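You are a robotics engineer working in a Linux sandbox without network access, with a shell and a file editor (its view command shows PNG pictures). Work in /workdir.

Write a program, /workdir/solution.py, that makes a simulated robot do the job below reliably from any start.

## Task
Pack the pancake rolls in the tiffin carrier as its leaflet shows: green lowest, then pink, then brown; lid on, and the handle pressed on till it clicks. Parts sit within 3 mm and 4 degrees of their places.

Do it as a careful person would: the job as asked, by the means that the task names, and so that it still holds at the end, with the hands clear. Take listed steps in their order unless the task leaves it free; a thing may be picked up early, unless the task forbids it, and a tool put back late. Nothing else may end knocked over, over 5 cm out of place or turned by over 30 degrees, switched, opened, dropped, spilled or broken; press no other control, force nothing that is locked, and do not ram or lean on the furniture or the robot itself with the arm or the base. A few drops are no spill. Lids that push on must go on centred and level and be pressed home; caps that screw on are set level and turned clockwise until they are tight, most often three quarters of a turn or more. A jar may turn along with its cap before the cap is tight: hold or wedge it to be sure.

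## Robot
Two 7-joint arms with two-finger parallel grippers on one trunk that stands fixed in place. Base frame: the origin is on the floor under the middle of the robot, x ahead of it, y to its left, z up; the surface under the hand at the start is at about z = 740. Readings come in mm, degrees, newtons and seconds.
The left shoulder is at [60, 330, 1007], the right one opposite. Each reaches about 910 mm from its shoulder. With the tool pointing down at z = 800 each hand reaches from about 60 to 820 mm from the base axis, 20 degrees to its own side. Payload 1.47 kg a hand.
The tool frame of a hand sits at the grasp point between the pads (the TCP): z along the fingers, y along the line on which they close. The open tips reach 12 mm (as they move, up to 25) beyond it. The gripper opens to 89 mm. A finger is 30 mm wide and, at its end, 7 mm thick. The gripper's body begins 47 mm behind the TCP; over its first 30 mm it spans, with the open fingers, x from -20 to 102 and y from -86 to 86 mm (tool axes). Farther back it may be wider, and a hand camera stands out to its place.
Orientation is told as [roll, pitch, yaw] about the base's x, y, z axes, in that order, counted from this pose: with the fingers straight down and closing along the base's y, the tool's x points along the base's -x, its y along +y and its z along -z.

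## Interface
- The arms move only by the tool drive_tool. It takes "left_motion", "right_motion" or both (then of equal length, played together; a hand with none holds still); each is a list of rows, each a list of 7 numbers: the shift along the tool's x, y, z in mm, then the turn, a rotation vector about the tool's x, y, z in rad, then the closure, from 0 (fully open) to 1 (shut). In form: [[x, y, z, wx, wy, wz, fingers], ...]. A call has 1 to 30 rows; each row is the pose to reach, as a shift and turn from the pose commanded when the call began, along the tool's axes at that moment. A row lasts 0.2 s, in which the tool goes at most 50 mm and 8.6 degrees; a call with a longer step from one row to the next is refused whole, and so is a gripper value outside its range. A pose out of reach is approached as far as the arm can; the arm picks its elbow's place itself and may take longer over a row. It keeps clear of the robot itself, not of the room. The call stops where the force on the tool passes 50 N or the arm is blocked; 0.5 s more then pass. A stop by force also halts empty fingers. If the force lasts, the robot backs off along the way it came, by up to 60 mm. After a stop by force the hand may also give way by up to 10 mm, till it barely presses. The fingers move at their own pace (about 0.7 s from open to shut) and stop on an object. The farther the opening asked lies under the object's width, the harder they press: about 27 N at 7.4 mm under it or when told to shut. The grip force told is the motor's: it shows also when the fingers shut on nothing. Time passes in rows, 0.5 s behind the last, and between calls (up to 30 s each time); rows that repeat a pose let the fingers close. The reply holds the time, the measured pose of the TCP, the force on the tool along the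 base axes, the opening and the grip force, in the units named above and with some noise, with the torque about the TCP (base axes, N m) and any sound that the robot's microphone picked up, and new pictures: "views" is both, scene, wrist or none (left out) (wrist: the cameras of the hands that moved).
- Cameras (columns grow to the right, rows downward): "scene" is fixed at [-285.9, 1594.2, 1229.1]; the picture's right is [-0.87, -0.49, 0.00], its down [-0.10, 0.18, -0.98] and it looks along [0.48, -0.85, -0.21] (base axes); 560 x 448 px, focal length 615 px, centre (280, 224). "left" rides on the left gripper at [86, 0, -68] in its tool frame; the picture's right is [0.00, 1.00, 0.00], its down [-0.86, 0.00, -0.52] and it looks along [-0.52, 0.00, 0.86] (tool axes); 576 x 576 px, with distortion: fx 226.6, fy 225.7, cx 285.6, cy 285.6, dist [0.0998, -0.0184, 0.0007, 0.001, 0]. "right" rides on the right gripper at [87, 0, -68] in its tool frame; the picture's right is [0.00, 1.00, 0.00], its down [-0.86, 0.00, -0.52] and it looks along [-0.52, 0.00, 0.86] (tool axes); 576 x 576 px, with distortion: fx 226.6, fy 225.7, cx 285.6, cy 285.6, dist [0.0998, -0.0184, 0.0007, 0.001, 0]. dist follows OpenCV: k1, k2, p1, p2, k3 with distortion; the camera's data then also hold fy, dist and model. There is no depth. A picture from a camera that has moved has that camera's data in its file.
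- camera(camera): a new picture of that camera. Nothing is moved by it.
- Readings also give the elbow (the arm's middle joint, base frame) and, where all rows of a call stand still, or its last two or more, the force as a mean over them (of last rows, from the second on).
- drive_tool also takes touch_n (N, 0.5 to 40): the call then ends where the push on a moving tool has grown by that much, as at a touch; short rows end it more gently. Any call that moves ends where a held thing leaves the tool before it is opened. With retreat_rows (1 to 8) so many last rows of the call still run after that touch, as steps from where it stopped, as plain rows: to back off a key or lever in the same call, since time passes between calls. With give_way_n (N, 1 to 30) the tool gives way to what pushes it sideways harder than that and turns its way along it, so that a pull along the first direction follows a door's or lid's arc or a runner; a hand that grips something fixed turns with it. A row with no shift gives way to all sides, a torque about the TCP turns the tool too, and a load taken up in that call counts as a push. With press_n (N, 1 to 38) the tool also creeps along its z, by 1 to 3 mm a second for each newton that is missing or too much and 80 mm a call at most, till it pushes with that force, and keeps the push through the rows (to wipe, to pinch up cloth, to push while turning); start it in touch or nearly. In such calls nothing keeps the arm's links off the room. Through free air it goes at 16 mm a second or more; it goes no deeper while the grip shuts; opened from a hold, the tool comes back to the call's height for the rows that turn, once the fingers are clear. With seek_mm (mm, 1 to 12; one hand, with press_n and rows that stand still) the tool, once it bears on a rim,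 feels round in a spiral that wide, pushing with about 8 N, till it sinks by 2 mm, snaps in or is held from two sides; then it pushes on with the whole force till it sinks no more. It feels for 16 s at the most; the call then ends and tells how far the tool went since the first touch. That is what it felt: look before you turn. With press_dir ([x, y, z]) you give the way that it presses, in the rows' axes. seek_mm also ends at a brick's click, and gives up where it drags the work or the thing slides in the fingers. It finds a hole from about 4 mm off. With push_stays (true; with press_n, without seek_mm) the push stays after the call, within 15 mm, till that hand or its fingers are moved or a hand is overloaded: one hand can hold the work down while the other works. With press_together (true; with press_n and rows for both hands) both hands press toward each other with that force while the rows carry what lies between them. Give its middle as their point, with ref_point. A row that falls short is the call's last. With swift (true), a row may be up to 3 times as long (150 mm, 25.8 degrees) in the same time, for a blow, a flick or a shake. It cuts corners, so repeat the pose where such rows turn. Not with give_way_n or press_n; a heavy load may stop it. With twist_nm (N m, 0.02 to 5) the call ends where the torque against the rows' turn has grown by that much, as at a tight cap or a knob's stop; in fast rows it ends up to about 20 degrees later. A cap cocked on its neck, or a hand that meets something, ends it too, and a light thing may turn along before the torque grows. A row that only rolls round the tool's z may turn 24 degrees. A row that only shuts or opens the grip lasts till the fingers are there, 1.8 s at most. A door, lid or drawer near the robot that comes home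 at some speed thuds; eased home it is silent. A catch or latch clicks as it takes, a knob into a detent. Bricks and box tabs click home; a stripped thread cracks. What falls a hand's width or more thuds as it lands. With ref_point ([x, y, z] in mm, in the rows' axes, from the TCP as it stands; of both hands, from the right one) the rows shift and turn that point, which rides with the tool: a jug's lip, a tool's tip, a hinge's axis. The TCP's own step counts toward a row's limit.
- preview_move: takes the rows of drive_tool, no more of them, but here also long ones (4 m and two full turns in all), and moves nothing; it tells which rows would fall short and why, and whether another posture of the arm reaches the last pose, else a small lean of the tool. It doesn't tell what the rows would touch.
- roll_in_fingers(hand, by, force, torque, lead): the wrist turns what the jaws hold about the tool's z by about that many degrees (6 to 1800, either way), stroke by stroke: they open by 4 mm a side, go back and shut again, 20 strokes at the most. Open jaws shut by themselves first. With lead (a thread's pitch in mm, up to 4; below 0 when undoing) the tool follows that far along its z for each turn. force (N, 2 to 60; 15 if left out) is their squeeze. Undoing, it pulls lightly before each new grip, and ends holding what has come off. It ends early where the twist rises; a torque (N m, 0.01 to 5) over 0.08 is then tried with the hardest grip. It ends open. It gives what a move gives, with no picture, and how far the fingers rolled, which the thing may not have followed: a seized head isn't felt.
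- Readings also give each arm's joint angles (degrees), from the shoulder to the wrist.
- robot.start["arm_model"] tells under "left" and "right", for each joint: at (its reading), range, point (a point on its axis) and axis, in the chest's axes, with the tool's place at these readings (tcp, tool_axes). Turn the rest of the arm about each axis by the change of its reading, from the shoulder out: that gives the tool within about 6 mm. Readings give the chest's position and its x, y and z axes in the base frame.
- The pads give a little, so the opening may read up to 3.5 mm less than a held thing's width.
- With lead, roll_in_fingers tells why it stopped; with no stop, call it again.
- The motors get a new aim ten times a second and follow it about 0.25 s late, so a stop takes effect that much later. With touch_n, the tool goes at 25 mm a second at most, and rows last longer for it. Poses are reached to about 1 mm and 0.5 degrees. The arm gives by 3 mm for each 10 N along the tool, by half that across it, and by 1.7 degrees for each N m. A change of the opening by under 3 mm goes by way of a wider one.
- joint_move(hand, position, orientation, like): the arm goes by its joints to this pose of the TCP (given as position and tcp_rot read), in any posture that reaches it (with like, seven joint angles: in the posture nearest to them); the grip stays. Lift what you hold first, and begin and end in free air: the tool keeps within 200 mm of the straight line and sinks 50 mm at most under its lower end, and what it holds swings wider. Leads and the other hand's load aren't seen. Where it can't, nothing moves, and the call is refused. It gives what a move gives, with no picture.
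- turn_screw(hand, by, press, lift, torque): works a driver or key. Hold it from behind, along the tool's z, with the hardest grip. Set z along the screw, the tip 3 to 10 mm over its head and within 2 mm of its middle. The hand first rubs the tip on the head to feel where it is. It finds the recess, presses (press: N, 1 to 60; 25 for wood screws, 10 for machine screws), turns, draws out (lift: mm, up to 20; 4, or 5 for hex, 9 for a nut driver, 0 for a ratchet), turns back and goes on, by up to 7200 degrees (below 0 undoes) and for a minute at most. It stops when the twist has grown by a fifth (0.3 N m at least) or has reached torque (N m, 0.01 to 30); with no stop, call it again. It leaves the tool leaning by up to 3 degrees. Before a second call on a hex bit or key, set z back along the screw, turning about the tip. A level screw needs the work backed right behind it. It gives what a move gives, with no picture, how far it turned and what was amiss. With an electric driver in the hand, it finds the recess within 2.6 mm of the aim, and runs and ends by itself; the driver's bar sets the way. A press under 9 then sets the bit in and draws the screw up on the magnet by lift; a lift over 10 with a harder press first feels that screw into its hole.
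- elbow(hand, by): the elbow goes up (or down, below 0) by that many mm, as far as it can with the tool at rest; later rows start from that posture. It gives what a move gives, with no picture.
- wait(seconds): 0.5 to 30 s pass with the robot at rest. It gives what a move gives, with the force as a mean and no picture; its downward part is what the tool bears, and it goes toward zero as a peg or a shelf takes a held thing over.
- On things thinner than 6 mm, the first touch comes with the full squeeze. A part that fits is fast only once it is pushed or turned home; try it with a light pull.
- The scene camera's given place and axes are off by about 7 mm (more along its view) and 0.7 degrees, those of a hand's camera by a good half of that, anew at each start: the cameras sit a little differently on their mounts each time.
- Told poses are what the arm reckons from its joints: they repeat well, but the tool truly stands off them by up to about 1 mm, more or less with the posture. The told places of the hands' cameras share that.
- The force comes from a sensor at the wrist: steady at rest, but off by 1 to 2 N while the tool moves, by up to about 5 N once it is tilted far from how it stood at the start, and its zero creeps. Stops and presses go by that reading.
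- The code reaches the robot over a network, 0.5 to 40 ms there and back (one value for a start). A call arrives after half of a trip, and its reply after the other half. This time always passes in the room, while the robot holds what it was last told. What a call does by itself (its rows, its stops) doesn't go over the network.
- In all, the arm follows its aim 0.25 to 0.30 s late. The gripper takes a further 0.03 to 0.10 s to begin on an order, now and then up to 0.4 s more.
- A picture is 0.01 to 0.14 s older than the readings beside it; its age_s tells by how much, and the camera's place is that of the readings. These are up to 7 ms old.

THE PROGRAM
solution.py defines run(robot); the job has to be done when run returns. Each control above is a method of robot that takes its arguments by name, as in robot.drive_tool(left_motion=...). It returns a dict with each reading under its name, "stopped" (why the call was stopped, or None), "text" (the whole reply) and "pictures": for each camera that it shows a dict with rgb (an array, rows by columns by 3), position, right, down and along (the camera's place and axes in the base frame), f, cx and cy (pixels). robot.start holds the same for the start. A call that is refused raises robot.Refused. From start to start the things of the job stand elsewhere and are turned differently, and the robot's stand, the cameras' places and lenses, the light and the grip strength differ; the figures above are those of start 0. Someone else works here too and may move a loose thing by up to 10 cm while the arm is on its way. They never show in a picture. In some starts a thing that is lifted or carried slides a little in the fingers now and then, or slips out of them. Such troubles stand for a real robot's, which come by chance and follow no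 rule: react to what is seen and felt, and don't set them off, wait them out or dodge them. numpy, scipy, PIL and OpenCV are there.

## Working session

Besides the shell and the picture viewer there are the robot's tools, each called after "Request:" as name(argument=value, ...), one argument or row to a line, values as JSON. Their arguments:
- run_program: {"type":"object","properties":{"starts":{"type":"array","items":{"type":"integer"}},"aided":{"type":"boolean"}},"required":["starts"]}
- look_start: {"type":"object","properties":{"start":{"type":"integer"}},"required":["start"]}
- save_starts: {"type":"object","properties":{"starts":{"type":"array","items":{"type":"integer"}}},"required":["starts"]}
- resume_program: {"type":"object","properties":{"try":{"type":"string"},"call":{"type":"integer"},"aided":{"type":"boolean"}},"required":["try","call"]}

Start 0 reads:
time: 0.0
left_position: [430.2, 170.2, 1040.5]
left_tcp_rot: [-0.1, 0.0, 0.0]
left_ft_force: [0.0, 0.0, 0.0]
left_ft_torque: [0.0, 0.0, 0.0]
left_grip_width: 88.9
left_grip_force: 0.0
left_joint angles: [39.6, -15.2, -14.3, 120.0, -3.8, 74.7, -153.3]
left_elbow: [47.1, 357.9, 1303.1]
right_position: [425.6, -181.9, 1074.3]
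right_tcp_rot: [0.0, 0.0, 0.0]
right_ft_force: [0.0, 0.0, 0.0]
right_ft_torque: [0.0, 0.0, 0.0]
right_grip_width: 88.9
right_grip_force: 0.0
right_joint angles: [56.9, -19.3, -29.1, 116.1, -9.4, 81.0, -149.4]
right_elbow: [51.9, -389.0, 1298.8]
chest position: [-0.2, -0.0, 1007.0]
chest axes: [[1.0, 0.0004, 0.0], [-0.0004, 1.0, 0.0], [0.0, 0.0, 1.0]]
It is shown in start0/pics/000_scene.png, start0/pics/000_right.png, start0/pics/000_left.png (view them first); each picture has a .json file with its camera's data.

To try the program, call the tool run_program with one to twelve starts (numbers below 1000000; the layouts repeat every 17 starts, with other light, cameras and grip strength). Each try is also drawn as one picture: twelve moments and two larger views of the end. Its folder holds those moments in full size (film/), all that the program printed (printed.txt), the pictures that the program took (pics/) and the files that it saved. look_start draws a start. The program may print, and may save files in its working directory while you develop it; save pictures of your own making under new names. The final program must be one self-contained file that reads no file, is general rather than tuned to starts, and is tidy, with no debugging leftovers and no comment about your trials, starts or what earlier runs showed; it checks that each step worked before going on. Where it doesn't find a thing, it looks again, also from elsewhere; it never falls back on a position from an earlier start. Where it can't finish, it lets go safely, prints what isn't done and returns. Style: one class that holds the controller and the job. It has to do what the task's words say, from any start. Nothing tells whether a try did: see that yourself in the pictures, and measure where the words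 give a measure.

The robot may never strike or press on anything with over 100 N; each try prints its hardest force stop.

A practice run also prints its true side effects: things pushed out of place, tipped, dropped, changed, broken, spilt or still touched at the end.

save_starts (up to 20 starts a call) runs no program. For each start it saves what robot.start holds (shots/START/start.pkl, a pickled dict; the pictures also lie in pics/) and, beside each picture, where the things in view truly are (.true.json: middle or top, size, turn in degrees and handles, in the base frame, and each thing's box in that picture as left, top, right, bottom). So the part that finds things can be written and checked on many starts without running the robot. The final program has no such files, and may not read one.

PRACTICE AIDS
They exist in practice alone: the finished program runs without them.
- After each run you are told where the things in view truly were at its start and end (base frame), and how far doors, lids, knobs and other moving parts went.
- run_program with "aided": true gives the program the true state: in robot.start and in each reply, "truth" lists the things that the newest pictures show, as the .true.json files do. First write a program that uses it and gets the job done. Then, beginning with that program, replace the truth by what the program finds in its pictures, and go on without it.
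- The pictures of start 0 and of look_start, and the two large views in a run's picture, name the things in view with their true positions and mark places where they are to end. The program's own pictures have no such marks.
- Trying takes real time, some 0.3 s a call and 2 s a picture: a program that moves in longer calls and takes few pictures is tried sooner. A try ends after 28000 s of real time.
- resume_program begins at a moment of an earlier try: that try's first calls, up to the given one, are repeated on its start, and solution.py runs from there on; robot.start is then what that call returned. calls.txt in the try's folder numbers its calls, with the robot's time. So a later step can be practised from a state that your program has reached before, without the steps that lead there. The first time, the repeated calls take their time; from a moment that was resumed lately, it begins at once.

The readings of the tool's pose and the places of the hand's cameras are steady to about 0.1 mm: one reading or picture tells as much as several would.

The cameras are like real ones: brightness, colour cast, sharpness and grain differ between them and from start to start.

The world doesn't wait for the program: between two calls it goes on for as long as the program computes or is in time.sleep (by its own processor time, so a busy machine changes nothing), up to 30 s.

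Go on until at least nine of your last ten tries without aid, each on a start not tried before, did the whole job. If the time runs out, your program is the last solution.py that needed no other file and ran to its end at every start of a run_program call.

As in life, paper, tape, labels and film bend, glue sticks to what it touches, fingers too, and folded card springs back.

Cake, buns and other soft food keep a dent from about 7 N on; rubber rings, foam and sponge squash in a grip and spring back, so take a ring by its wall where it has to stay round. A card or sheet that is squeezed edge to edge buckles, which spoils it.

```bash
cd /workdir; ls -laR . | head -50; cat start0/pics/*.json; nproc; python3 -c "import cv2,scipy,numpy;print(cv2.__version__,scipy.__version__,numpy.__version__)"
```

```text
.:
total 16
drwxr-xr-x  4 agent agent 4096 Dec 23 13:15 .
drwxr-xr-x 22 root  root  4096 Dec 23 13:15 ..
drwxr-xr-x  2 agent agent 4096 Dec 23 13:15 pics
drwxr-xr-x  3 agent agent 4096 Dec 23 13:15 start0

./pics:
total 8
drwxr-xr-x 2 agent agent 4096 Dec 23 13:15 .
drwxr-xr-x 4 agent agent 4096 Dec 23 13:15 ..

./start0:
total 12
drwxr-xr-x 3 agent agent 4096 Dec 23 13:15 .
drwxr-xr-x 4 agent agent 4096 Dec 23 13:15 ..
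drwxr-xr-x 2 agent agent 4096 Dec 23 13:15 pics

./start0/pics:
total 1268
drwxr-xr-x 2 agent agent   4096 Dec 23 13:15 .
drwxr-xr-x 3 agent agent   4096 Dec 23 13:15 ..
-rw-r--r-- 1 agent agent    272 Jan  1  1970 000_left.json
-rw-r--r-- 1 agent agent 475091 Jan  1  1970 000_left.png
-rw-r--r-- 1 agent agent    267 Jan  1  1970 000_right.json
-rw-r--r-- 1 agent agent 404921 Jan  1  1970 000_right.png
-rw-r--r-- 1 agent agent    199 Jan  1  1970 000_scene.json
-rw-r--r-- 1 agent agent 393427 Jan  1  1970 000_scene.png
{"position": [343.7, 170.7, 1108.9], "right": [-0.0002, 1.0, -0.0015], "down": [0.8565, 0.0009, 0.5161], "along": [0.5161, -0.0011, -0.8565], "f": 226.6, "cx": 285.6, "cy": 285.6, "fy": 225.7, "dist": [0.0998, -0.0184, 0.0007, 0.001, 0], "model": "radial", "age_s": 0.049}{"position": [339.3, -182.7, 1141.4], "right": [-0.0015, 1.0, -0.0], "down": [0.8559, 0.0012, 0.517], "along": [0.517, 0.0008, -0.8559], "f": 226.6, "cx": 285.6, "cy": 285.6, "fy": 225.7, "dist": [0.0998, -0.0184, 0.0007, 0.001, 0], "model": "radial", "age_s": 0.037}{"position": [-285.9, 1594.2, 1229.1], "right": [-0.8726, -0.4884, 0.0], "down": [-0.1023, 0.1827, -0.9778], "along": [0.4775, -0.8533, -0.2094], "f": 615.4, "cx": 280.0, "cy": 224.0, "age_s": 0.065}2
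4.12.0 1.16.1 2.3.5
```

View /workdir/start0/pics/000_scene.png

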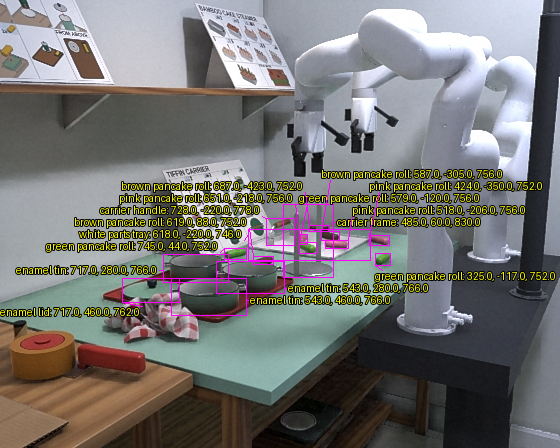

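View /workdir/start0/pics/000_right.png

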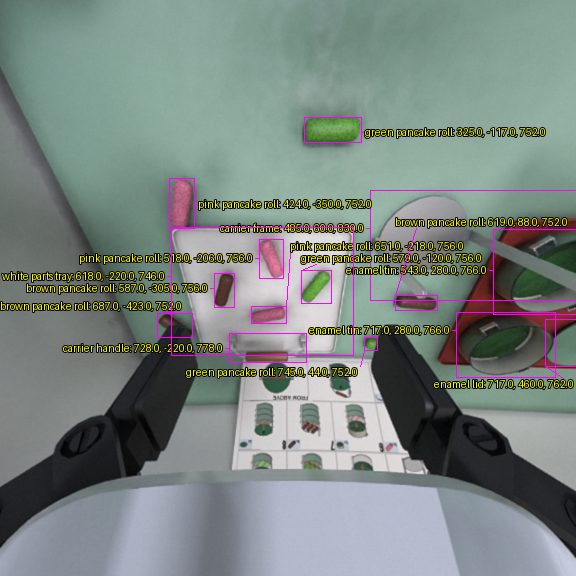

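View /workdir/start0/pics/000_left.png

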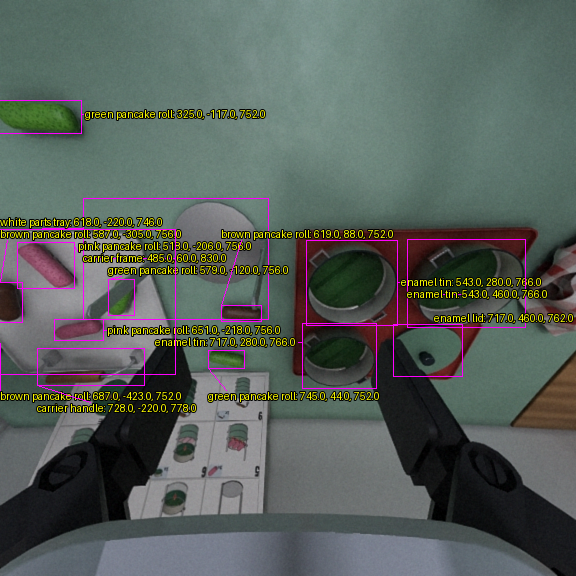

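Request:
save_starts(
  starts=[0,1,2,3,4,5,6,7,8,9,10,11,12,13,14,15,16],
)

```text
shots/0: start.pkl, pics/000_scene.true.json, pics/000_right.true.json, pics/000_left.true.json
shots/1: start.pkl, pics/000_scene.true.json, pics/000_right.true.json, pics/000_left.true.json
shots/2: start.pkl, pics/000_scene.true.json, pics/000_right.true.json, pics/000_left.true.json
shots/3: start.pkl, pics/000_scene.true.json, pics/000_right.true.json, pics/000_left.true.json
shots/4: start.pkl, pics/000_scene.true.json, pics/000_right.true.json, pics/000_left.true.json
shots/5: start.pkl, pics/000_scene.true.json, pics/000_right.true.json, pics/000_left.true.json
shots/6: start.pkl, pics/000_scene.true.json, pics/000_right.true.json, pics/000_left.true.json
shots/7: start.pkl, pics/000_scene.true.json, pics/000_right.true.json, pics/000_left.true.json
shots/8: start.pkl, pics/000_scene.true.json, pics/000_right.true.json, pics/000_left.true.json
shots/9: start.pkl, pics/000_scene.true.json, pics/000_right.true.json, pics/000_left.true.json
shots/10: start.pkl, pics/000_scene.true.json, pics/000_right.true.json, pics/000_left.true.json
shots/11: start.pkl, pics/000_scene.true.json, pics/000_right.true.json, pics/000_left.true.json
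shots/12: start.pkl, pics/000_scene.true.json, pics/000_right.true.json, pics/000_left.true.json
shots/13: start.pkl, pics/000_scene.true.json, pics/000_right.true.json, pics/000_left.true.json
shots/14: start.pkl, pics/000_scene.true.json, pics/000_right.true.json, pics/000_left.true.json
shots/15: start.pkl, pics/000_scene.true.json, pics/000_right.true.json, pics/000_left.true.json
shots/16: start.pkl, pics/000_scene.true.json, pics/000_right.true.json, pics/000_left.true.json
```

Request:
look_start(
  start=1,
)

```text
time: 0.0
left_position: [431.4, 169.4, 1026.7]
left_tcp_rot: [-0.1, 0.0, 0.2]
left_ft_force: [0.0, 0.0, 0.0]
left_ft_torque: [0.0, 0.0, 0.0]
left_grip_width: 88.7
left_grip_force: 0.1
left_joint angles: [62.7, -17.7, -34.5, 121.8, -10.2, 73.2, -147.4]
left_elbow: [64.0, 386.0, 1299.1]
right_position: [427.2, -177.6, 1064.1]
right_tcp_rot: [0.0, 0.0, 0.0]
right_ft_force: [0.0, 0.0, 0.0]
right_ft_torque: [0.0, 0.0, 0.0]
right_grip_width: 88.7
right_grip_force: 0.2
right_joint angles: [40.4, -16.6, -15.3, 117.3, -4.4, 78.7, -153.4]
right_elbow: [43.1, -363.0, 1301.9]
chest position: [-0.0, 0.0, 1007.1]
chest axes: [[1.0, 0.0004, 0.0], [-0.0004, 1.0, 0.0], [0.0, 0.0, 1.0]]
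pictures: runs/002_start1/pics/000_scene.png, runs/002_start1/pics/000_right.png, runs/002_start1/pics/000_left.png
```

```bash
cd /workdir; cat shots/0/pics/000_scene.true.json; echo; python3 -c "
import pickle
d=pickle.load(open('shots/0/start.pkl','rb'))
for k,v in d.items():
    if k!='pictures': print(k,v)
for k,v in d['pictures'].items(): print(k,{a:b for a,b in v.items() if a!='rgb'})
"
```

```text
{"time_s": 0.0, "things": [{"name": "carrier frame", "centre": [485.0, 60.0, 830.0], "size": [165.0, 140.0, 180.0], "yaw": -86.0, "tilt": 0, "foot_top_z": [740.0, 920.0], "box": [283, 204, 333, 277]}, {"name": "enamel tin", "centre": [543.0, 280.0, 766.0], "size": [175.0, 143.0, 45.0], "yaw": -135.0, "tilt": 0, "foot_top_z": [744.0, 789.0], "box": [216, 261, 284, 293]}, {"name": "green pancake roll", "centre": [745.0, 44.0, 752.0], "size": [75.0, 27.0, 24.0], "yaw": 74.0, "tilt": 0, "foot_top_z": [740.0, 764.0], "box": [224, 248, 246, 259]}, {"name": "green pancake roll", "centre": [579.0, -120.0, 756.0], "size": [75.0, 27.0, 24.0], "yaw": 148.0, "tilt": 0, "foot_top_z": [744.0, 768.0], "box": [299, 242, 316, 253]}, {"name": "green pancake roll", "centre": [325.0, -117.0, 752.0], "size": [75.0, 27.0, 24.0], "yaw": 90.0, "tilt": 0, "foot_top_z": [740.0, 764.0], "box": [375, 253, 390, 265]}, {"name": "enamel tin", "centre": [543.0, 460.0, 766.0], "size": [175.0, 143.0, 45.0], "yaw": -135.0, "tilt": 0, "foot_top_z": [744.0, 789.0], "box": [171, 278, 246, 315]}, {"name": "pink pancake roll", "centre": [518.0, -206.0, 756.0], "size": [75.0, 27.0, 24.0], "yaw": -161.0, "tilt": 0, "foot_top_z": [744.0, 768.0], "box": [325, 240, 348, 248]}, {"name": "pink pancake roll", "centre": [424.0, -350.0, 752.0], "size": [75.0, 27.0, 24.0], "yaw": -21.0, "tilt": 0, "foot_top_z": [740.0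, 764.0], "box": [369, 235, 389, 245]}, {"name": "pink pancake roll", "centre": [651.0, -218.0, 756.0], "size": [75.0, 27.0, 24.0], "yaw": -77.0, "tilt": 0, "foot_top_z": [744.0, 768.0], "box": [299, 234, 307, 244]}, {"name": "enamel tin", "centre": [717.0, 280.0, 766.0], "size": [175.0, 143.0, 45.0], "yaw": -135.0, "tilt": 0, "foot_top_z": [744.0, 789.0], "box": [163, 254, 228, 282]}, {"name": "brown pancake roll", "centre": [687.0, -423.0, 752.0], "size": [75.0, 27.0, 24.0], "yaw": 39.0, "tilt": 0, "foot_top_z": [740.0, 764.0], "box": [309, 225, 329, 231]}, {"name": "brown pancake roll", "centre": [619.0, 88.0, 752.0], "size": [75.0, 27.0, 24.0], "yaw": -96.0, "tilt": 0, "foot_top_z": [740.0, 764.0], "box": [253, 256, 273, 264]}, {"name": "brown pancake roll", "centre": [587.0, -305.0, 756.0], "size": [75.0, 27.0, 24.0], "yaw": -20.0, "tilt": 0, "foot_top_z": [744.0, 768.0], "box": [321, 231, 339, 240]}, {"name": "enamel lid", "centre": [717.0, 460.0, 762.0], "size": [147.0, 147.0, 36.0], "yaw": -90.0, "tilt": 0, "foot_top_z": [744.0, 780.0], "box": [122, 278, 179, 302]}, {"name": "carrier handle", "centre": [728.0, -220.0, 778.0], "size": [173.0, 25.0, 69.0], "yaw": -90.0, "tilt": 0, "foot_top_z": [744.0, 812.0], "box": [266, 218, 294, 245]}, {"name": "white parts tray", "centre": [618.0, -220.0, 746.0], "size": [320.0, 310.0, 12.0], "yaw": -90.0, "tilt": 0, "foot_top_z": [740.0, 752.0], "box": [248, 229, 370, 260]}]}
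stopped None
text time: 0.0
left_position: [430.2, 170.2, 1040.5]
left_tcp_rot: [-0.1, 0.0, 0.0]
left_ft_force: [0.0, 0.0, 0.0]
left_ft_torque: [0.0, 0.0, 0.0]
left_grip_width: 88.9
left_grip_force: 0.0
left_joint angles: [39.6, -15.2, -14.3, 120.0, -3.8, 74.7, -153.3]
left_elbow: [47.1, 357.9, 1303.1]
right_position: [425.6, -181.9, 1074.3]
right_tcp_rot: [0.0, 0.0, 0.0]
right_ft_force: [0.0, 0.0, 0.0]
right_ft_torque: [0.0, 0.0, 0.0]
right_grip_width: 88.9
right_grip_force: 0.0
right_joint angles: [56.9, -19.3, -29.1, 116.1, -9.4, 81.0, -149.4]
right_elbow: [51.9, -389.0, 1298.8]
chest position: [-0.2, -0.0, 1007.0]
chest axes: [[1.0, 0.0004, 0.0], [-0.0004, 1.0, 0.0], [0.0, 0.0, 1.0]]
time 0.0
left_position [430.2, 170.2, 1040.5]
left_tcp_rot [-0.1, 0.0, 0.0]
left_ft_force [0.0, 0.0, 0.0]
left_ft_torque [0.0, 0.0, 0.0]
left_grip_width 88.9
left_grip_force 0.0
left_joint angles [39.6, -15.2, -14.3, 120.0, -3.8, 74.7, -153.3]
left_elbow [47.1, 357.9, 1303.1]
right_position [425.6, -181.9, 1074.3]
right_tcp_rot [0.0, 0.0, 0.0]
right_ft_force [0.0, 0.0, 0.0]
right_ft_torque [0.0, 0.0, 0.0]
right_grip_width 88.9
right_grip_force 0.0
right_joint angles [56.9, -19.3, -29.1, 116.1, -9.4, 81.0, -149.4]
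right_elbow [51.9, -389.0, 1298.8]
chest position [-0.2, -0.0, 1007.0]
chest axes [[1.0, 0.0004, 0.0], [-0.0004, 1.0, 0.0], [0.0, 0.0, 1.0]]
arm_model {'left': {'at': [39.57, -15.18, -14.32, 120.03, -3.78, 74.75, -153.3], 'range': [[-175.0, 175.0], [-116.0, 118.0], [-175.0, 175.0], [-3.0, 181.0], [-175.0, 175.0], [-95.0, 178.0], [-175.0, 175.0]], 'point': [[60.0, 330.0, 0.0], [60.0, 330.0, 0.0], [0.9, 378.9, 282.8], [47.0, 357.6, 296.1], [362.6, 204.4, 280.5], [362.6, 204.4, 280.5], [430.4, 170.1, 183.5]], 'axis': [[0.0, 0.0, -1.0], [0.6371, 0.7708, 0.0], [0.2018, -0.1668, -0.9651], [0.4332, 0.899, -0.0648], [-0.8615, 0.4341, 0.2633], [0.4498, 0.8932, -0.0011], [0.0007, 0.0009, 1.0]], 'slides': [False, False, False, False, False, False, False], 'tcp': [430.3, 170.0, 33.7], 'tool_axes': [[-1.0, 0.0005, 0.0007], [0.0005, 1.0, -0.0009], [-0.0007, -0.0009, -1.0]]}, 'right': {'at': [56.95, -19.3, -29.14, 116.06, -9.36, 81.05, -149.36], 'range': [[-175.0, 175.0], [-116.0, 118.0], [-175.0, 175.0], [-3.0, 181.0], [-175.0, 175.0], [-95.0, 178.0], [-175.0, 175.0]], 'point': [[60.0, -330.0, 0.0], [60.0, -330.0, 0.0], [7.2, -411.2, 276.5], [52.2, -388.8, 291.7], [359.9, -221.1, 314.0], [359.9, -221.1, 314.0], [425.3, -182.3, 217.1]], 'axis': [[0.0, 0.0, 1.0], [-0.8382, 0.5454, 0.0], [-0.1803, -0.277, 0.9438], [-0.4815, 0.8616, 0.1609], [0.8497, 0.5039, -0.1553], [-0.51, 0.8602, 0.0002], [0.0001, 0.0003, -1.0]], 'slides': [False, False, False, False, False, False, False], 'tcp': [425.3, -182.2, 67.3], 'tool_axes': [[-1.0, -0.0004, -0.0001], [-0.0004, 1.0, 0.0003], [0.0001, 0.0003, -1.0]]}}
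scene {'position': array([-285.9, 1594.2, 1229.1]), 'right': array([-0.8726, -0.4884,  0.    ]), 'down': array([-0.1023,  0.1827, -0.9778]), 'along': array([ 0.4775, -0.8533, -0.2094]), 'f': 615.4, 'cx': 280.0, 'cy': 224.0, 'age_s': 0.065}
right {'position': array([ 339.3, -182.7, 1141.4]), 'right': array([-0.0015,  1.    , -0.    ]), 'down': array([0.8559, 0.0012, 0.517 ]), 'along': array([ 5.170e-01,  8.000e-04, -8.559e-01]), 'f': 226.6, 'cx': 285.6, 'cy': 285.6, 'fy': 225.7, 'dist': array([ 0.0998, -0.0184,  0.0007,  0.001 ,  0.    ]), 'model': 'radial', 'age_s': 0.037}
left {'position': array([ 343.7,  170.7, 1108.9]), 'right': array([-2.0e-04,  1.0e+00, -1.5e-03]), 'down': array([0.8565, 0.0009, 0.5161]), 'along': array([ 0.5161, -0.0011, -0.8565]), 'f': 226.6, 'cx': 285.6, 'cy': 285.6, 'fy': 225.7, 'dist': array([ 0.0998, -0.0184,  0.0007,  0.001 ,  0.    ]), 'model': 'radial', 'age_s': 0.049}
```

View /workdir/runs/002_start1/pics/000_scene.png

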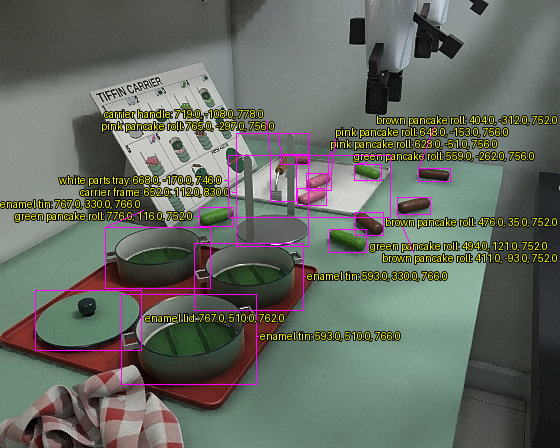

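View /workdir/shots/0/pics/000_scene.png

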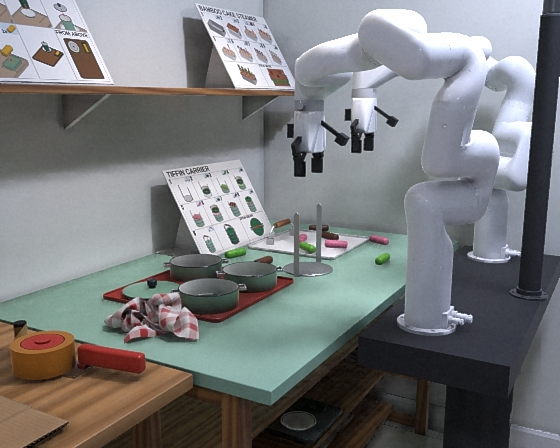

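```bash
cd /workdir; cat > survey.py <<'E'
import json,pickle,numpy as np
from PIL import Image
for s in range(17):
    T={}
    for c in ['scene','left','right']:
        for t in json.load(open(f'shots/{s}/pics/000_{c}.true.json'))['things']:
            T[(t['name'],tuple(t['centre']))]=t
    d=pickle.load(open(f'shots/{s}/start.pkl','rb'))
    print('==',s,d['left_position'],d['right_position'],d['chest position'],d['pictures']['scene']['position'],d['pictures']['scene']['f'],d['pictures']['left']['f'])
    for k in sorted(T):
        t=T[k]; print('  ',t['name'],t['centre'],t['size'],t['yaw'],t['tilt'],t['foot_top_z'],{a:b for a,b in t.items() if a not in('name','centre','size','yaw','tilt','foot_top_z','box')} or '') if 'roll' not in t['name'] else None
    print('   ',[(t['name'][0],*map(int,t['centre']),int(t['yaw'])) for k,t in sorted(T.items()) if 'roll' in k[0]], set(tuple(t['size']) for k,t in T.items() if 'roll' in k[0]))
for n,ss in enumerate([range(0,9),range(9,17)]):
    im=Image.new('RGB',(560*3,448*3))
    for i,s in enumerate(ss): im.paste(Image.open(f'shots/{s}/pics/000_scene.png'),(560*(i%3),448*(i//3)))
    im.save(f'pics/sc{n}.png')
E
python3 survey.py
```

```text
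== 0 [430.2, 170.2, 1040.5] [425.6, -181.9, 1074.3] [-0.2, -0.0, 1007.0] [-285.9 1594.2 1229.1] 615.4 226.6
   carrier frame [485.0, 60.0, 830.0] [165.0, 140.0, 180.0] -86.0 0 [740.0, 920.0] 
   carrier handle [728.0, -220.0, 778.0] [173.0, 25.0, 69.0] -90.0 0 [744.0, 812.0] 
   enamel lid [717.0, 460.0, 762.0] [147.0, 147.0, 36.0] -90.0 0 [744.0, 780.0] 
   enamel tin [543.0, 280.0, 766.0] [175.0, 143.0, 45.0] -135.0 0 [744.0, 789.0] 
   enamel tin [543.0, 460.0, 766.0] [175.0, 143.0, 45.0] -135.0 0 [744.0, 789.0] 
   enamel tin [717.0, 280.0, 766.0] [175.0, 143.0, 45.0] -135.0 0 [744.0, 789.0] 
   white parts tray [618.0, -220.0, 746.0] [320.0, 310.0, 12.0] -90.0 0 [740.0, 752.0] 
    [('b', 587, -305, 756, -20), ('b', 619, 88, 752, -96), ('b', 687, -423, 752, 39), ('g', 325, -117, 752, 90), ('g', 579, -120, 756, 148), ('g', 745, 44, 752, 74), ('p', 424, -350, 752, -21), ('p', 518, -206, 756, -161), ('p', 651, -218, 756, -77)] {(75.0, 27.0, 24.0)}
== 1 [431.4, 169.4, 1026.7] [427.2, -177.6, 1064.1] [-0.0, 0.0, 1007.1] [ 238.4 1026.6 1211. ] 551.7 226.6
   carrier frame [652.0, 112.0, 830.0] [165.0, 140.0, 180.0] -96.0 0 [740.0, 920.0] 
   carrier handle [719.0, -108.0, 778.0] [173.0, 25.0, 69.0] -79.0 0 [744.0, 812.0] 
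   enamel lid [767.0, 510.0, 762.0] [147.0, 147.0, 36.0] -90.0 0 [744.0, 780.0] 
   enamel tin [593.0, 330.0, 766.0] [175.0, 143.0, 45.0] -135.0 0 [744.0, 789.0] 
   enamel tin [593.0, 510.0, 766.0] [175.0, 143.0, 45.0] -135.0 0 [744.0, 789.0] 
   enamel tin [767.0, 330.0, 766.0] [175.0, 143.0, 45.0] -135.0 0 [744.0, 789.0] 
   white parts tray [668.0, -170.0, 746.0] [320.0, 310.0, 12.0] -90.0 0 [740.0, 752.0] 
    [('b', 404, -312, 752, 0), ('b', 411, -93, 752, 49), ('b', 476, 35, 752, 137), ('g', 494, 121, 752, -23), ('g', 559, -262, 756, -27), ('g', 776, 116, 752, 63), ('p', 628, -51, 756, 68), ('p', 648, -153, 756, -108), ('p', 765, -297, 756, 9)] {(75.0, 27.0, 24.0)}
== 2 [453.2, 94.0, 995.4] [419.3, -195.7, 1025.8] [-0.0, 0.1, 1006.9] [-119.5 1174.8 1335.4] 615.4 226.6
   carrier frame [587.0, 65.0, 830.0] [165.0, 140.0, 180.0] 87.0 0 [740.0, 920.0] 
   carrier handle [728.0, -220.0, 778.0] [173.0, 25.0, 69.0] -90.0 0 [744.0, 812.0] 
   enamel lid [717.0, 460.0, 762.0] [147.0, 147.0, 36.0] -90.0 0 [744.0, 780.0] 
   enamel tin [543.0, 280.0, 766.0] [175.0, 143.0, 45.0] -135.0 0 [744.0, 789.0] 
   enamel tin [543.0, 460.0, 766.0] [175.0, 143.0, 45.0] -135.0 0 [744.0, 789.0] 
   enamel tin [717.0, 280.0, 766.0] [175.0, 143.0, 45.0] -135.0 0 [744.0, 789.0] 
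   white parts tray [618.0, -220.0, 746.0] [320.0, 310.0, 12.0] -90.0 0 [740.0, 752.0] 
    [('b', 375, -230, 752, -177), ('b', 444, 76, 752, 18), ('b', 557, -273, 756, 52), ('g', 444, -393, 752, 90), ('g', 624, -235, 756, -86), ('g', 729, 53, 752, -135), ('p', 396, -7, 752, 15), ('p', 542, -181, 756, 126), ('p', 600, -458, 752, -84)] {(75.0, 27.0, 24.0)}
== 3 [428.2, 175.7, 1051.2] [437.9, -151.0, 1064.0] [0.0, 0.0, 1006.9] [ 199.4 1038.3 1140. ] 565.9 226.6
   carrier frame [614.0, 63.0, 830.0] [165.0, 140.0, 180.0] -8.0 0 [740.0, 920.0] 
   carrier handle [735.0, -227.0, 778.0] [173.0, 25.0, 69.0] 77.0 0 [744.0, 812.0] 
   enamel lid [717.0, 460.0, 762.0] [147.0, 147.0, 36.0] -90.0 0 [744.0, 780.0] 
   enamel tin [543.0, 280.0, 766.0] [175.0, 143.0, 45.0] -135.0 0 [744.0, 789.0] 
   enamel tin [543.0, 460.0, 766.0] [175.0, 143.0, 45.0] -135.0 0 [744.0, 789.0] 
   enamel tin [717.0, 280.0, 766.0] [175.0, 143.0, 45.0] -135.0 0 [744.0, 789.0] 
   white parts tray [618.0, -220.0, 746.0] [320.0, 310.0, 12.0] -90.0 0 [740.0, 752.0] 
    [('b', 518, -220, 756, -1), ('b', 564, -313, 756, -87), ('b', 622, -106, 756, -99), ('g', 363, -354, 752, -145), ('g', 390, -179, 752, -52), ('g', 449, 105, 752, -123), ('p', 399, 11, 752, -156), ('p', 520, -130, 756, -121), ('p', 706, -447, 752, 160)] {(75.0, 27.0, 24.0)}
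== 4 [462.0, 180.5, 1067.0] [439.5, -265.6, 999.7] [-0.0, 0.1, 1006.8] [-106.8 1212.2 1403.7] 615.4 226.6
   carrier frame [655.0, 120.0, 830.0] [165.0, 140.0, 180.0] -90.0 0 [740.0, 920.0] 
   carrier handle [778.0, -170.0, 778.0] [173.0, 25.0, 69.0] -90.0 0 [744.0, 812.0] 
   enamel lid [767.0, 511.0, 762.0] [147.0, 147.0, 36.0] -90.0 0 [744.0, 780.0] 
   enamel tin [593.0, 331.0, 766.0] [175.0, 143.0, 45.0] -135.0 0 [744.0, 789.0] 
   enamel tin [593.0, 511.0, 766.0] [175.0, 143.0, 45.0] -135.0 0 [744.0, 789.0] 
   enamel tin [767.0, 331.0, 766.0] [175.0, 143.0, 45.0] -135.0 0 [744.0, 789.0] 
   white parts tray [668.0, -170.0, 746.0] [320.0, 310.0, 12.0] -90.0 0 [740.0, 752.0] 
    [('b', 474, -246, 752, -13), ('b', 497, -102, 752, -94), ('b', 769, 113, 752, 80), ('g', 493, 91, 752, -89), ('g', 582, -213, 756, 63), ('g', 598, -91, 756, -40), ('p', 517, -404, 752, -176), ('p', 568, -284, 756, 0), ('p', 674, -234, 756, -42)] {(75.0, 27.0, 24.0)}
== 5 [422.5, 189.1, 1008.3] [370.2, -127.3, 1081.6] [0.1, 0.0, 1007.0] [ -35.9 1315.2 1142.5] 615.4 226.6
   carrier frame [638.0, 110.0, 830.0] [165.0, 140.0, 180.0] -87.0 0 [740.0, 920.0] 
   carrier handle [721.0, -97.0, 778.0] [173.0, 25.0, 69.0] -145.0 0 [744.0, 812.0] 
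   enamel lid [767.0, 510.0, 762.0] [147.0, 147.0, 36.0] -90.0 0 [744.0, 780.0] 
   enamel tin [593.0, 330.0, 766.0] [175.0, 143.0, 45.0] -135.0 0 [744.0, 789.0] 
   enamel tin [593.0, 510.0, 766.0] [175.0, 143.0, 45.0] -135.0 0 [744.0, 789.0] 
   enamel tin [767.0, 330.0, 766.0] [175.0, 143.0, 45.0] -135.0 0 [744.0, 789.0] 
   red parts tray [680.0, 420.0, 746.0] [360.0, 350.0, 12.0] -90.0 0 [740.0, 752.0] 
    [('b', 587, -126, 756, -99), ('b', 675, -255, 756, 3), ('b', 784, 41, 752, -3), ('g', 478, -198, 752, -38), ('g', 568, -56, 756, -3), ('g', 635, -356, 752, -5), ('p', 434, -5, 752, 86), ('p', 568, -249, 756, -94), ('p', 675, -198, 756, 2)] {(75.0, 27.0, 24.0)}
== 6 [437.6, 150.7, 995.7] [398.8, -235.8, 1039.0] [-0.2, -0.1, 1007.0] [ 113.8 1313.9 1222.5] 615.4 226.6
   carrier frame [448.0, 41.0, 830.0] [165.0, 140.0, 180.0] -3.0 0 [740.0, 920.0] 
   carrier handle [326.0, -260.0, 774.0] [173.0, 25.0, 69.0] 43.0 0 [740.0, 808.0] 
   enamel lid [734.0, 463.0, 762.0] [147.0, 147.0, 36.0] -89.0 0 [744.0, 780.0] 
   enamel tin [560.0, 459.0, 766.0] [175.0, 143.0, 45.0] -134.0 0 [744.0, 789.0] 
   enamel tin [564.0, 279.0, 766.0] [175.0, 143.0, 45.0] -134.0 0 [744.0, 789.0] 
   enamel tin [738.0, 283.0, 766.0] [175.0, 143.0, 45.0] -134.0 0 [744.0, 789.0] 
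   white parts tray [618.0, -220.0, 746.0] [320.0, 310.0, 12.0] -90.0 0 [740.0, 752.0] 
    [('b', 423, -141, 752, 171), ('b', 511, -279, 756, 69), ('b', 621, 102, 752, -107), ('g', 517, -195, 756, -147), ('g', 604, -259, 756, 121), ('g', 653, -182, 756, -3), ('p', 626, -105, 756, -62), ('p', 655, -474, 752, -75), ('p', 697, 80, 752, -120)] {(75.0, 27.0, 24.0)}
== 7 [443.7, 129.7, 1052.1] [406.1, -221.9, 1067.6] [0.0, -0.0, 1007.1] [  35.3 1257.3 1337.8] 615.4 226.6
   carrier frame [657.0, 108.0, 830.0] [165.0, 140.0, 180.0] -89.0 0 [740.0, 920.0] 
   carrier handle [785.0, -77.0, 776.0] [173.0, 25.0, 69.0] -76.0 1 [740.0, 813.0] 
   enamel lid [767.0, 510.0, 762.0] [147.0, 147.0, 36.0] -90.0 0 [744.0, 780.0] 
   enamel tin [593.0, 330.0, 766.0] [175.0, 143.0, 45.0] -135.0 0 [744.0, 789.0] 
   enamel tin [593.0, 510.0, 766.0] [175.0, 143.0, 45.0] -135.0 0 [744.0, 789.0] 
   enamel tin [767.0, 330.0, 766.0] [175.0, 143.0, 45.0] -135.0 0 [744.0, 789.0] 
   white parts tray [668.0, -170.0, 746.0] [320.0, 310.0, 12.0] -90.0 0 [740.0, 752.0] 
    [('b', 421, -8, 752, -70), ('b', 607, -35, 756, -12), ('b', 728, -288, 756, 152), ('g', 509, 108, 752, -101), ('g', 578, -394, 752, -95), ('g', 624, -128, 756, -122), ('p', 365, -110, 752, 125), ('p', 675, -198, 756, 2), ('p', 801, -226, 756, 96)] {(75.0, 27.0, 24.0)}
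== 8 [362.7, 146.3, 1087.6] [402.4, -228.4, 1040.0] [-0.1, -0.1, 1007.1] [ 120.1  935.6 1229.9] 507.8 226.6
   carrier frame [609.0, 61.0, 830.0] [165.0, 140.0, 180.0] -84.0 0 [740.0, 920.0] 
   carrier handle [728.0, -220.0, 778.0] [173.0, 25.0, 69.0] -90.0 0 [744.0, 812.0] 
   enamel lid [717.0, 460.0, 762.0] [147.0, 147.0, 36.0] -90.0 0 [744.0, 780.0] 
   enamel tin [543.0, 280.0, 766.0] [175.0, 143.0, 45.0] -135.0 0 [744.0, 789.0] 
   enamel tin [543.0, 460.0, 766.0] [175.0, 143.0, 45.0] -135.0 0 [744.0, 789.0] 
   enamel tin [717.0, 280.0, 766.0] [175.0, 143.0, 45.0] -135.0 0 [744.0, 789.0] 
   white parts tray [618.0, -220.0, 746.0] [320.0, 310.0, 12.0] -90.0 0 [740.0, 752.0] 
    [('b', 542, -415, 752, 128), ('b', 640, -95, 756, 158), ('b', 654, -245, 756, 165), ('g', 367, -233, 752, 36), ('g', 523, -238, 756, -25), ('g', 725, 33, 752, -105), ('p', 456, 11, 752, 72), ('p', 542, -111, 756, -179), ('p', 630, -350, 756, -25)] {(75.0, 27.0, 24.0)}
== 9 [430.1, 170.6, 1010.0] [426.9, -178.5, 1016.8] [0.1, 0.0, 1006.9] [  38.3 1295.2 1239.3] 615.4 226.6
   carrier frame [680.0, 54.0, 830.0] [165.0, 140.0, 180.0] -19.0 0 [740.0, 920.0] 
   carrier handle [730.0, -171.0, 778.0] [173.0, 25.0, 69.0] -93.0 0 [744.0, 812.0] 
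   enamel lid [717.0, 460.0, 762.0] [147.0, 147.0, 36.0] -90.0 0 [744.0, 780.0] 
   enamel tin [543.0, 280.0, 766.0] [175.0, 143.0, 45.0] -135.0 0 [744.0, 789.0] 
   enamel tin [543.0, 460.0, 766.0] [175.0, 143.0, 45.0] -135.0 0 [744.0, 789.0] 
   enamel tin [717.0, 280.0, 766.0] [175.0, 143.0, 45.0] -135.0 0 [744.0, 789.0] 
   white parts tray [618.0, -220.0, 746.0] [320.0, 310.0, 12.0] -90.0 0 [740.0, 752.0] 
    [('b', 423, -68, 752, -17), ('b', 578, -320, 756, 111), ('b', 697, -311, 756, -156), ('g', 382, -154, 752, 89), ('g', 505, -298, 756, -97), ('g', 645, -207, 756, 154), ('p', 351, -252, 752, -120), ('p', 518, -163, 756, -2), ('p', 579, -467, 752, 44)] {(75.0, 27.0, 24.0)}
== 10 [437.8, 151.1, 1054.5] [401.5, -229.0, 1054.8] [-0.1, -0.3, 1007.0] [ -59.4  754.9 1330.5] 563.4 226.6
   carrier frame [723.0, 63.0, 830.0] [165.0, 140.0, 180.0] 94.0 0 [740.0, 920.0] 
   carrier handle [763.0, -336.0, 776.0] [173.0, 25.0, 69.0] -103.0 1 [740.0, 813.0] 
   enamel lid [767.0, 460.0, 762.0] [147.0, 147.0, 36.0] -90.0 0 [744.0, 780.0] 
   enamel tin [593.0, 280.0, 766.0] [175.0, 143.0, 45.0] -135.0 0 [744.0, 789.0] 
   enamel tin [593.0, 460.0, 766.0] [175.0, 143.0, 45.0] -135.0 0 [744.0, 789.0] 
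   enamel tin [767.0, 280.0, 766.0] [175.0, 143.0, 45.0] -135.0 0 [744.0, 789.0] 
   white parts tray [668.0, -220.0, 746.0] [320.0, 310.0, 12.0] -90.0 0 [740.0, 752.0] 
    [('b', 568, -220, 756, -1), ('b', 585, -357, 756, 3), ('b', 765, -153, 756, 50), ('g', 562, -292, 756, 132), ('g', 568, -106, 756, -3), ('g', 675, -191, 756, 1), ('p', 457, -214, 752, 84), ('p', 495, 68, 752, -85), ('p', 676, -287, 756, -139)] {(75.0, 27.0, 24.0)}
== 11 [404.6, 224.8, 1041.7] [448.9, -196.6, 1046.5] [0.1, 0.1, 1006.8] [ -27.5  928.4 1131.6] 615.4 226.6
   carrier frame [608.0, 70.0, 830.0] [165.0, 140.0, 180.0] -90.0 0 [740.0, 920.0] 
   carrier handle [745.0, -62.0, 776.0] [173.0, 25.0, 69.0] -107.0 1 [740.0, 813.0] 
   enamel lid [717.0, 460.0, 762.0] [147.0, 147.0, 36.0] -90.0 0 [744.0, 780.0] 
   enamel tin [543.0, 280.0, 766.0] [175.0, 143.0, 45.0] -135.0 0 [744.0, 789.0] 
   enamel tin [543.0, 460.0, 766.0] [175.0, 143.0, 45.0] -135.0 0 [744.0, 789.0] 
   enamel tin [717.0, 280.0, 766.0] [175.0, 143.0, 45.0] -135.0 0 [744.0, 789.0] 
   white parts tray [618.0, -220.0, 746.0] [320.0, 310.0, 12.0] -90.0 0 [740.0, 752.0] 
    [('b', 385, -231, 752, 116), ('b', 584, -45, 752, 0), ('b', 739, 119, 752, -22), ('g', 497, -138, 756, 51), ('g', 641, -182, 756, 147), ('g', 710, -319, 756, -74), ('p', 401, 26, 752, -163), ('p', 554, -312, 756, 35), ('p', 625, -248, 756, 2)] {(75.0, 27.0, 24.0)}
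== 12 [436.8, 153.1, 1061.3] [418.2, -198.2, 1080.0] [0.0, -0.3, 1007.0] [  97.7  899.5 1253. ] 517.2 226.6
   carrier frame [608.0, 70.0, 830.0] [165.0, 140.0, 180.0] -90.0 0 [740.0, 920.0] 
   carrier handle [730.0, -212.0, 778.0] [173.0, 25.0, 69.0] -90.0 0 [744.0, 812.0] 
   enamel lid [717.0, 460.0, 762.0] [147.0, 147.0, 36.0] -90.0 0 [744.0, 780.0] 
   enamel tin [543.0, 280.0, 766.0] [175.0, 143.0, 45.0] -135.0 0 [744.0, 789.0] 
   enamel tin [543.0, 460.0, 766.0] [175.0, 143.0, 45.0] -135.0 0 [744.0, 789.0] 
   enamel tin [717.0, 280.0, 766.0] [175.0, 143.0, 45.0] -135.0 0 [744.0, 789.0] 
   white parts tray [620.0, -212.0, 746.0] [320.0, 310.0, 12.0] -90.0 0 [740.0, 752.0] 
    [('b', 411, -197, 752, -78), ('b', 611, -333, 756, 44), ('b', 621, -182, 756, 90), ('g', 347, -352, 752, -111), ('g', 407, -110, 752, -19), ('g', 546, -123, 756, 14), ('p', 461, 81, 752, -118), ('p', 476, -445, 752, 67), ('p', 537, -224, 756, 109)] {(75.0, 27.0, 24.0)}
== 13 [382.1, 84.6, 1071.8] [386.3, -255.2, 1100.0] [-0.1, -0.2, 1007.0] [ 109.  1203.9 1200.4] 615.4 226.6
   carrier frame [416.0, -36.0, 830.0] [165.0, 140.0, 180.0] -95.0 0 [740.0, 920.0] 
   carrier handle [659.0, -75.0, 774.0] [173.0, 25.0, 69.0] 16.0 0 [740.0, 808.0] 
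   enamel lid [717.0, 360.0, 762.0] [147.0, 147.0, 36.0] -90.0 0 [744.0, 780.0] 
   enamel tin [543.0, 180.0, 766.0] [175.0, 143.0, 45.0] -135.0 0 [744.0, 789.0] 
   enamel tin [543.0, 360.0, 766.0] [175.0, 143.0, 45.0] -135.0 0 [744.0, 789.0] 
   enamel tin [717.0, 180.0, 766.0] [175.0, 143.0, 45.0] -135.0 0 [744.0, 789.0] 
   white parts tray [619.0, -312.0, 746.0] [320.0, 310.0, 12.0] -91.0 0 [740.0, 752.0] 
    [('b', 475, -503, 752, -177), ('b', 626, -363, 756, 65), ('b', 715, -281, 756, 88), ('g', 516, -342, 756, 86), ('g', 521, -251, 756, -73), ('g', 721, -380, 756, 82), ('p', 518, -425, 756, -1), ('p', 535, -168, 756, -180), ('p', 651, -195, 756, -108)] {(75.0, 27.0, 24.0)}
== 14 [451.4, 103.5, 1020.1] [382.3, -261.4, 1088.3] [0.0, -0.1, 1007.0] [   3.7  880.1 1173.8] 548.5 226.6
   carrier frame [595.0, 41.0, 830.0] [165.0, 140.0, 180.0] -90.0 0 [740.0, 920.0] 
   carrier handle [728.0, -220.0, 778.0] [173.0, 25.0, 69.0] -90.0 0 [744.0, 812.0] 
   enamel lid [717.0, 460.0, 762.0] [147.0, 147.0, 36.0] -90.0 0 [744.0, 780.0] 
   enamel tin [543.0, 280.0, 766.0] [175.0, 143.0, 45.0] -135.0 0 [744.0, 789.0] 
   enamel tin [543.0, 460.0, 766.0] [175.0, 143.0, 45.0] -135.0 0 [744.0, 789.0] 
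   enamel tin [717.0, 280.0, 766.0] [175.0, 143.0, 45.0] -135.0 0 [744.0, 789.0] 
   white parts tray [618.0, -220.0, 746.0] [320.0, 310.0, 12.0] -90.0 0 [740.0, 752.0] 
    [('b', 617, -347, 756, 23), ('b', 640, -125, 756, 47), ('b', 742, 85, 752, 137), ('g', 364, -66, 752, 170), ('g', 444, -255, 752, 93), ('g', 625, -191, 756, 1), ('p', 435, 55, 752, -55), ('p', 517, -293, 756, -77), ('p', 525, -206, 756, 40)] {(75.0, 27.0, 24.0)}
== 15 [453.5, 94.0, 1045.5] [377.0, -267.9, 1098.6] [-0.1, -0.0, 1007.0] [  73.3 1290.3 1184.1] 615.4 226.6
   carrier frame [655.0, 6.0, 830.0] [165.0, 140.0, 180.0] -89.0 0 [740.0, 920.0] 
   carrier handle [755.0, -183.0, 776.0] [173.0, 25.0, 69.0] -88.0 1 [740.0, 813.0] 
   enamel lid [767.0, 410.0, 762.0] [147.0, 147.0, 36.0] -90.0 0 [744.0, 780.0] 
   enamel tin [593.0, 230.0, 766.0] [175.0, 143.0, 45.0] -135.0 0 [744.0, 789.0] 
   enamel tin [593.0, 410.0, 766.0] [175.0, 143.0, 45.0] -135.0 0 [744.0, 789.0] 
   enamel tin [767.0, 230.0, 766.0] [175.0, 143.0, 45.0] -135.0 0 [744.0, 789.0] 
   red parts tray [680.0, 320.0, 746.0] [360.0, 350.0, 12.0] -90.0 0 [740.0, 752.0] 
    [('b', 447, -218, 752, 101), ('b', 532, -45, 752, -55), ('b', 783, 28, 752, 33), ('g', 443, -112, 752, -141), ('g', 556, -315, 756, 63), ('g', 624, -226, 756, 180), ('p', 454, -446, 752, 158), ('p', 651, -145, 756, -40), ('p', 673, -398, 756, -148)] {(75.0, 27.0, 24.0)}
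== 16 [372.3, 121.7, 1086.4] [411.3, -212.3, 1078.0] [0.0, -0.1, 1007.2] [ -41.1  718.2 1304.5] 514.2 226.6
   carrier frame [744.0, 51.0, 830.0] [165.0, 140.0, 180.0] 178.0 0 [740.0, 920.0] 
   carrier handle [778.0, -220.0, 778.0] [173.0, 25.0, 69.0] -90.0 0 [744.0, 812.0] 
   enamel lid [737.0, 466.0, 762.0] [147.0, 147.0, 36.0] -84.0 0 [744.0, 780.0] 
   enamel tin [564.0, 449.0, 766.0] [175.0, 143.0, 45.0] -129.0 0 [744.0, 789.0] 
   enamel tin [582.0, 270.0, 766.0] [175.0, 143.0, 45.0] -129.0 0 [744.0, 789.0] 
   enamel tin [755.0, 287.0, 766.0] [175.0, 143.0, 45.0] -129.0 0 [744.0, 789.0] 
   white parts tray [668.0, -220.0, 746.0] [320.0, 310.0, 12.0] -90.0 0 [740.0, 752.0] 
    [('b', 467, -161, 752, 102), ('b', 585, -441, 752, -148), ('b', 710, -321, 756, -59), ('g', 504, 90, 752, 104), ('g', 563, 5, 752, -23), ('g', 671, -155, 756, -174), ('p', 568, -163, 756, -2), ('p', 570, -291, 756, 91), ('p', 700, -244, 756, -159)] {(75.0, 27.0, 24.0)}
```

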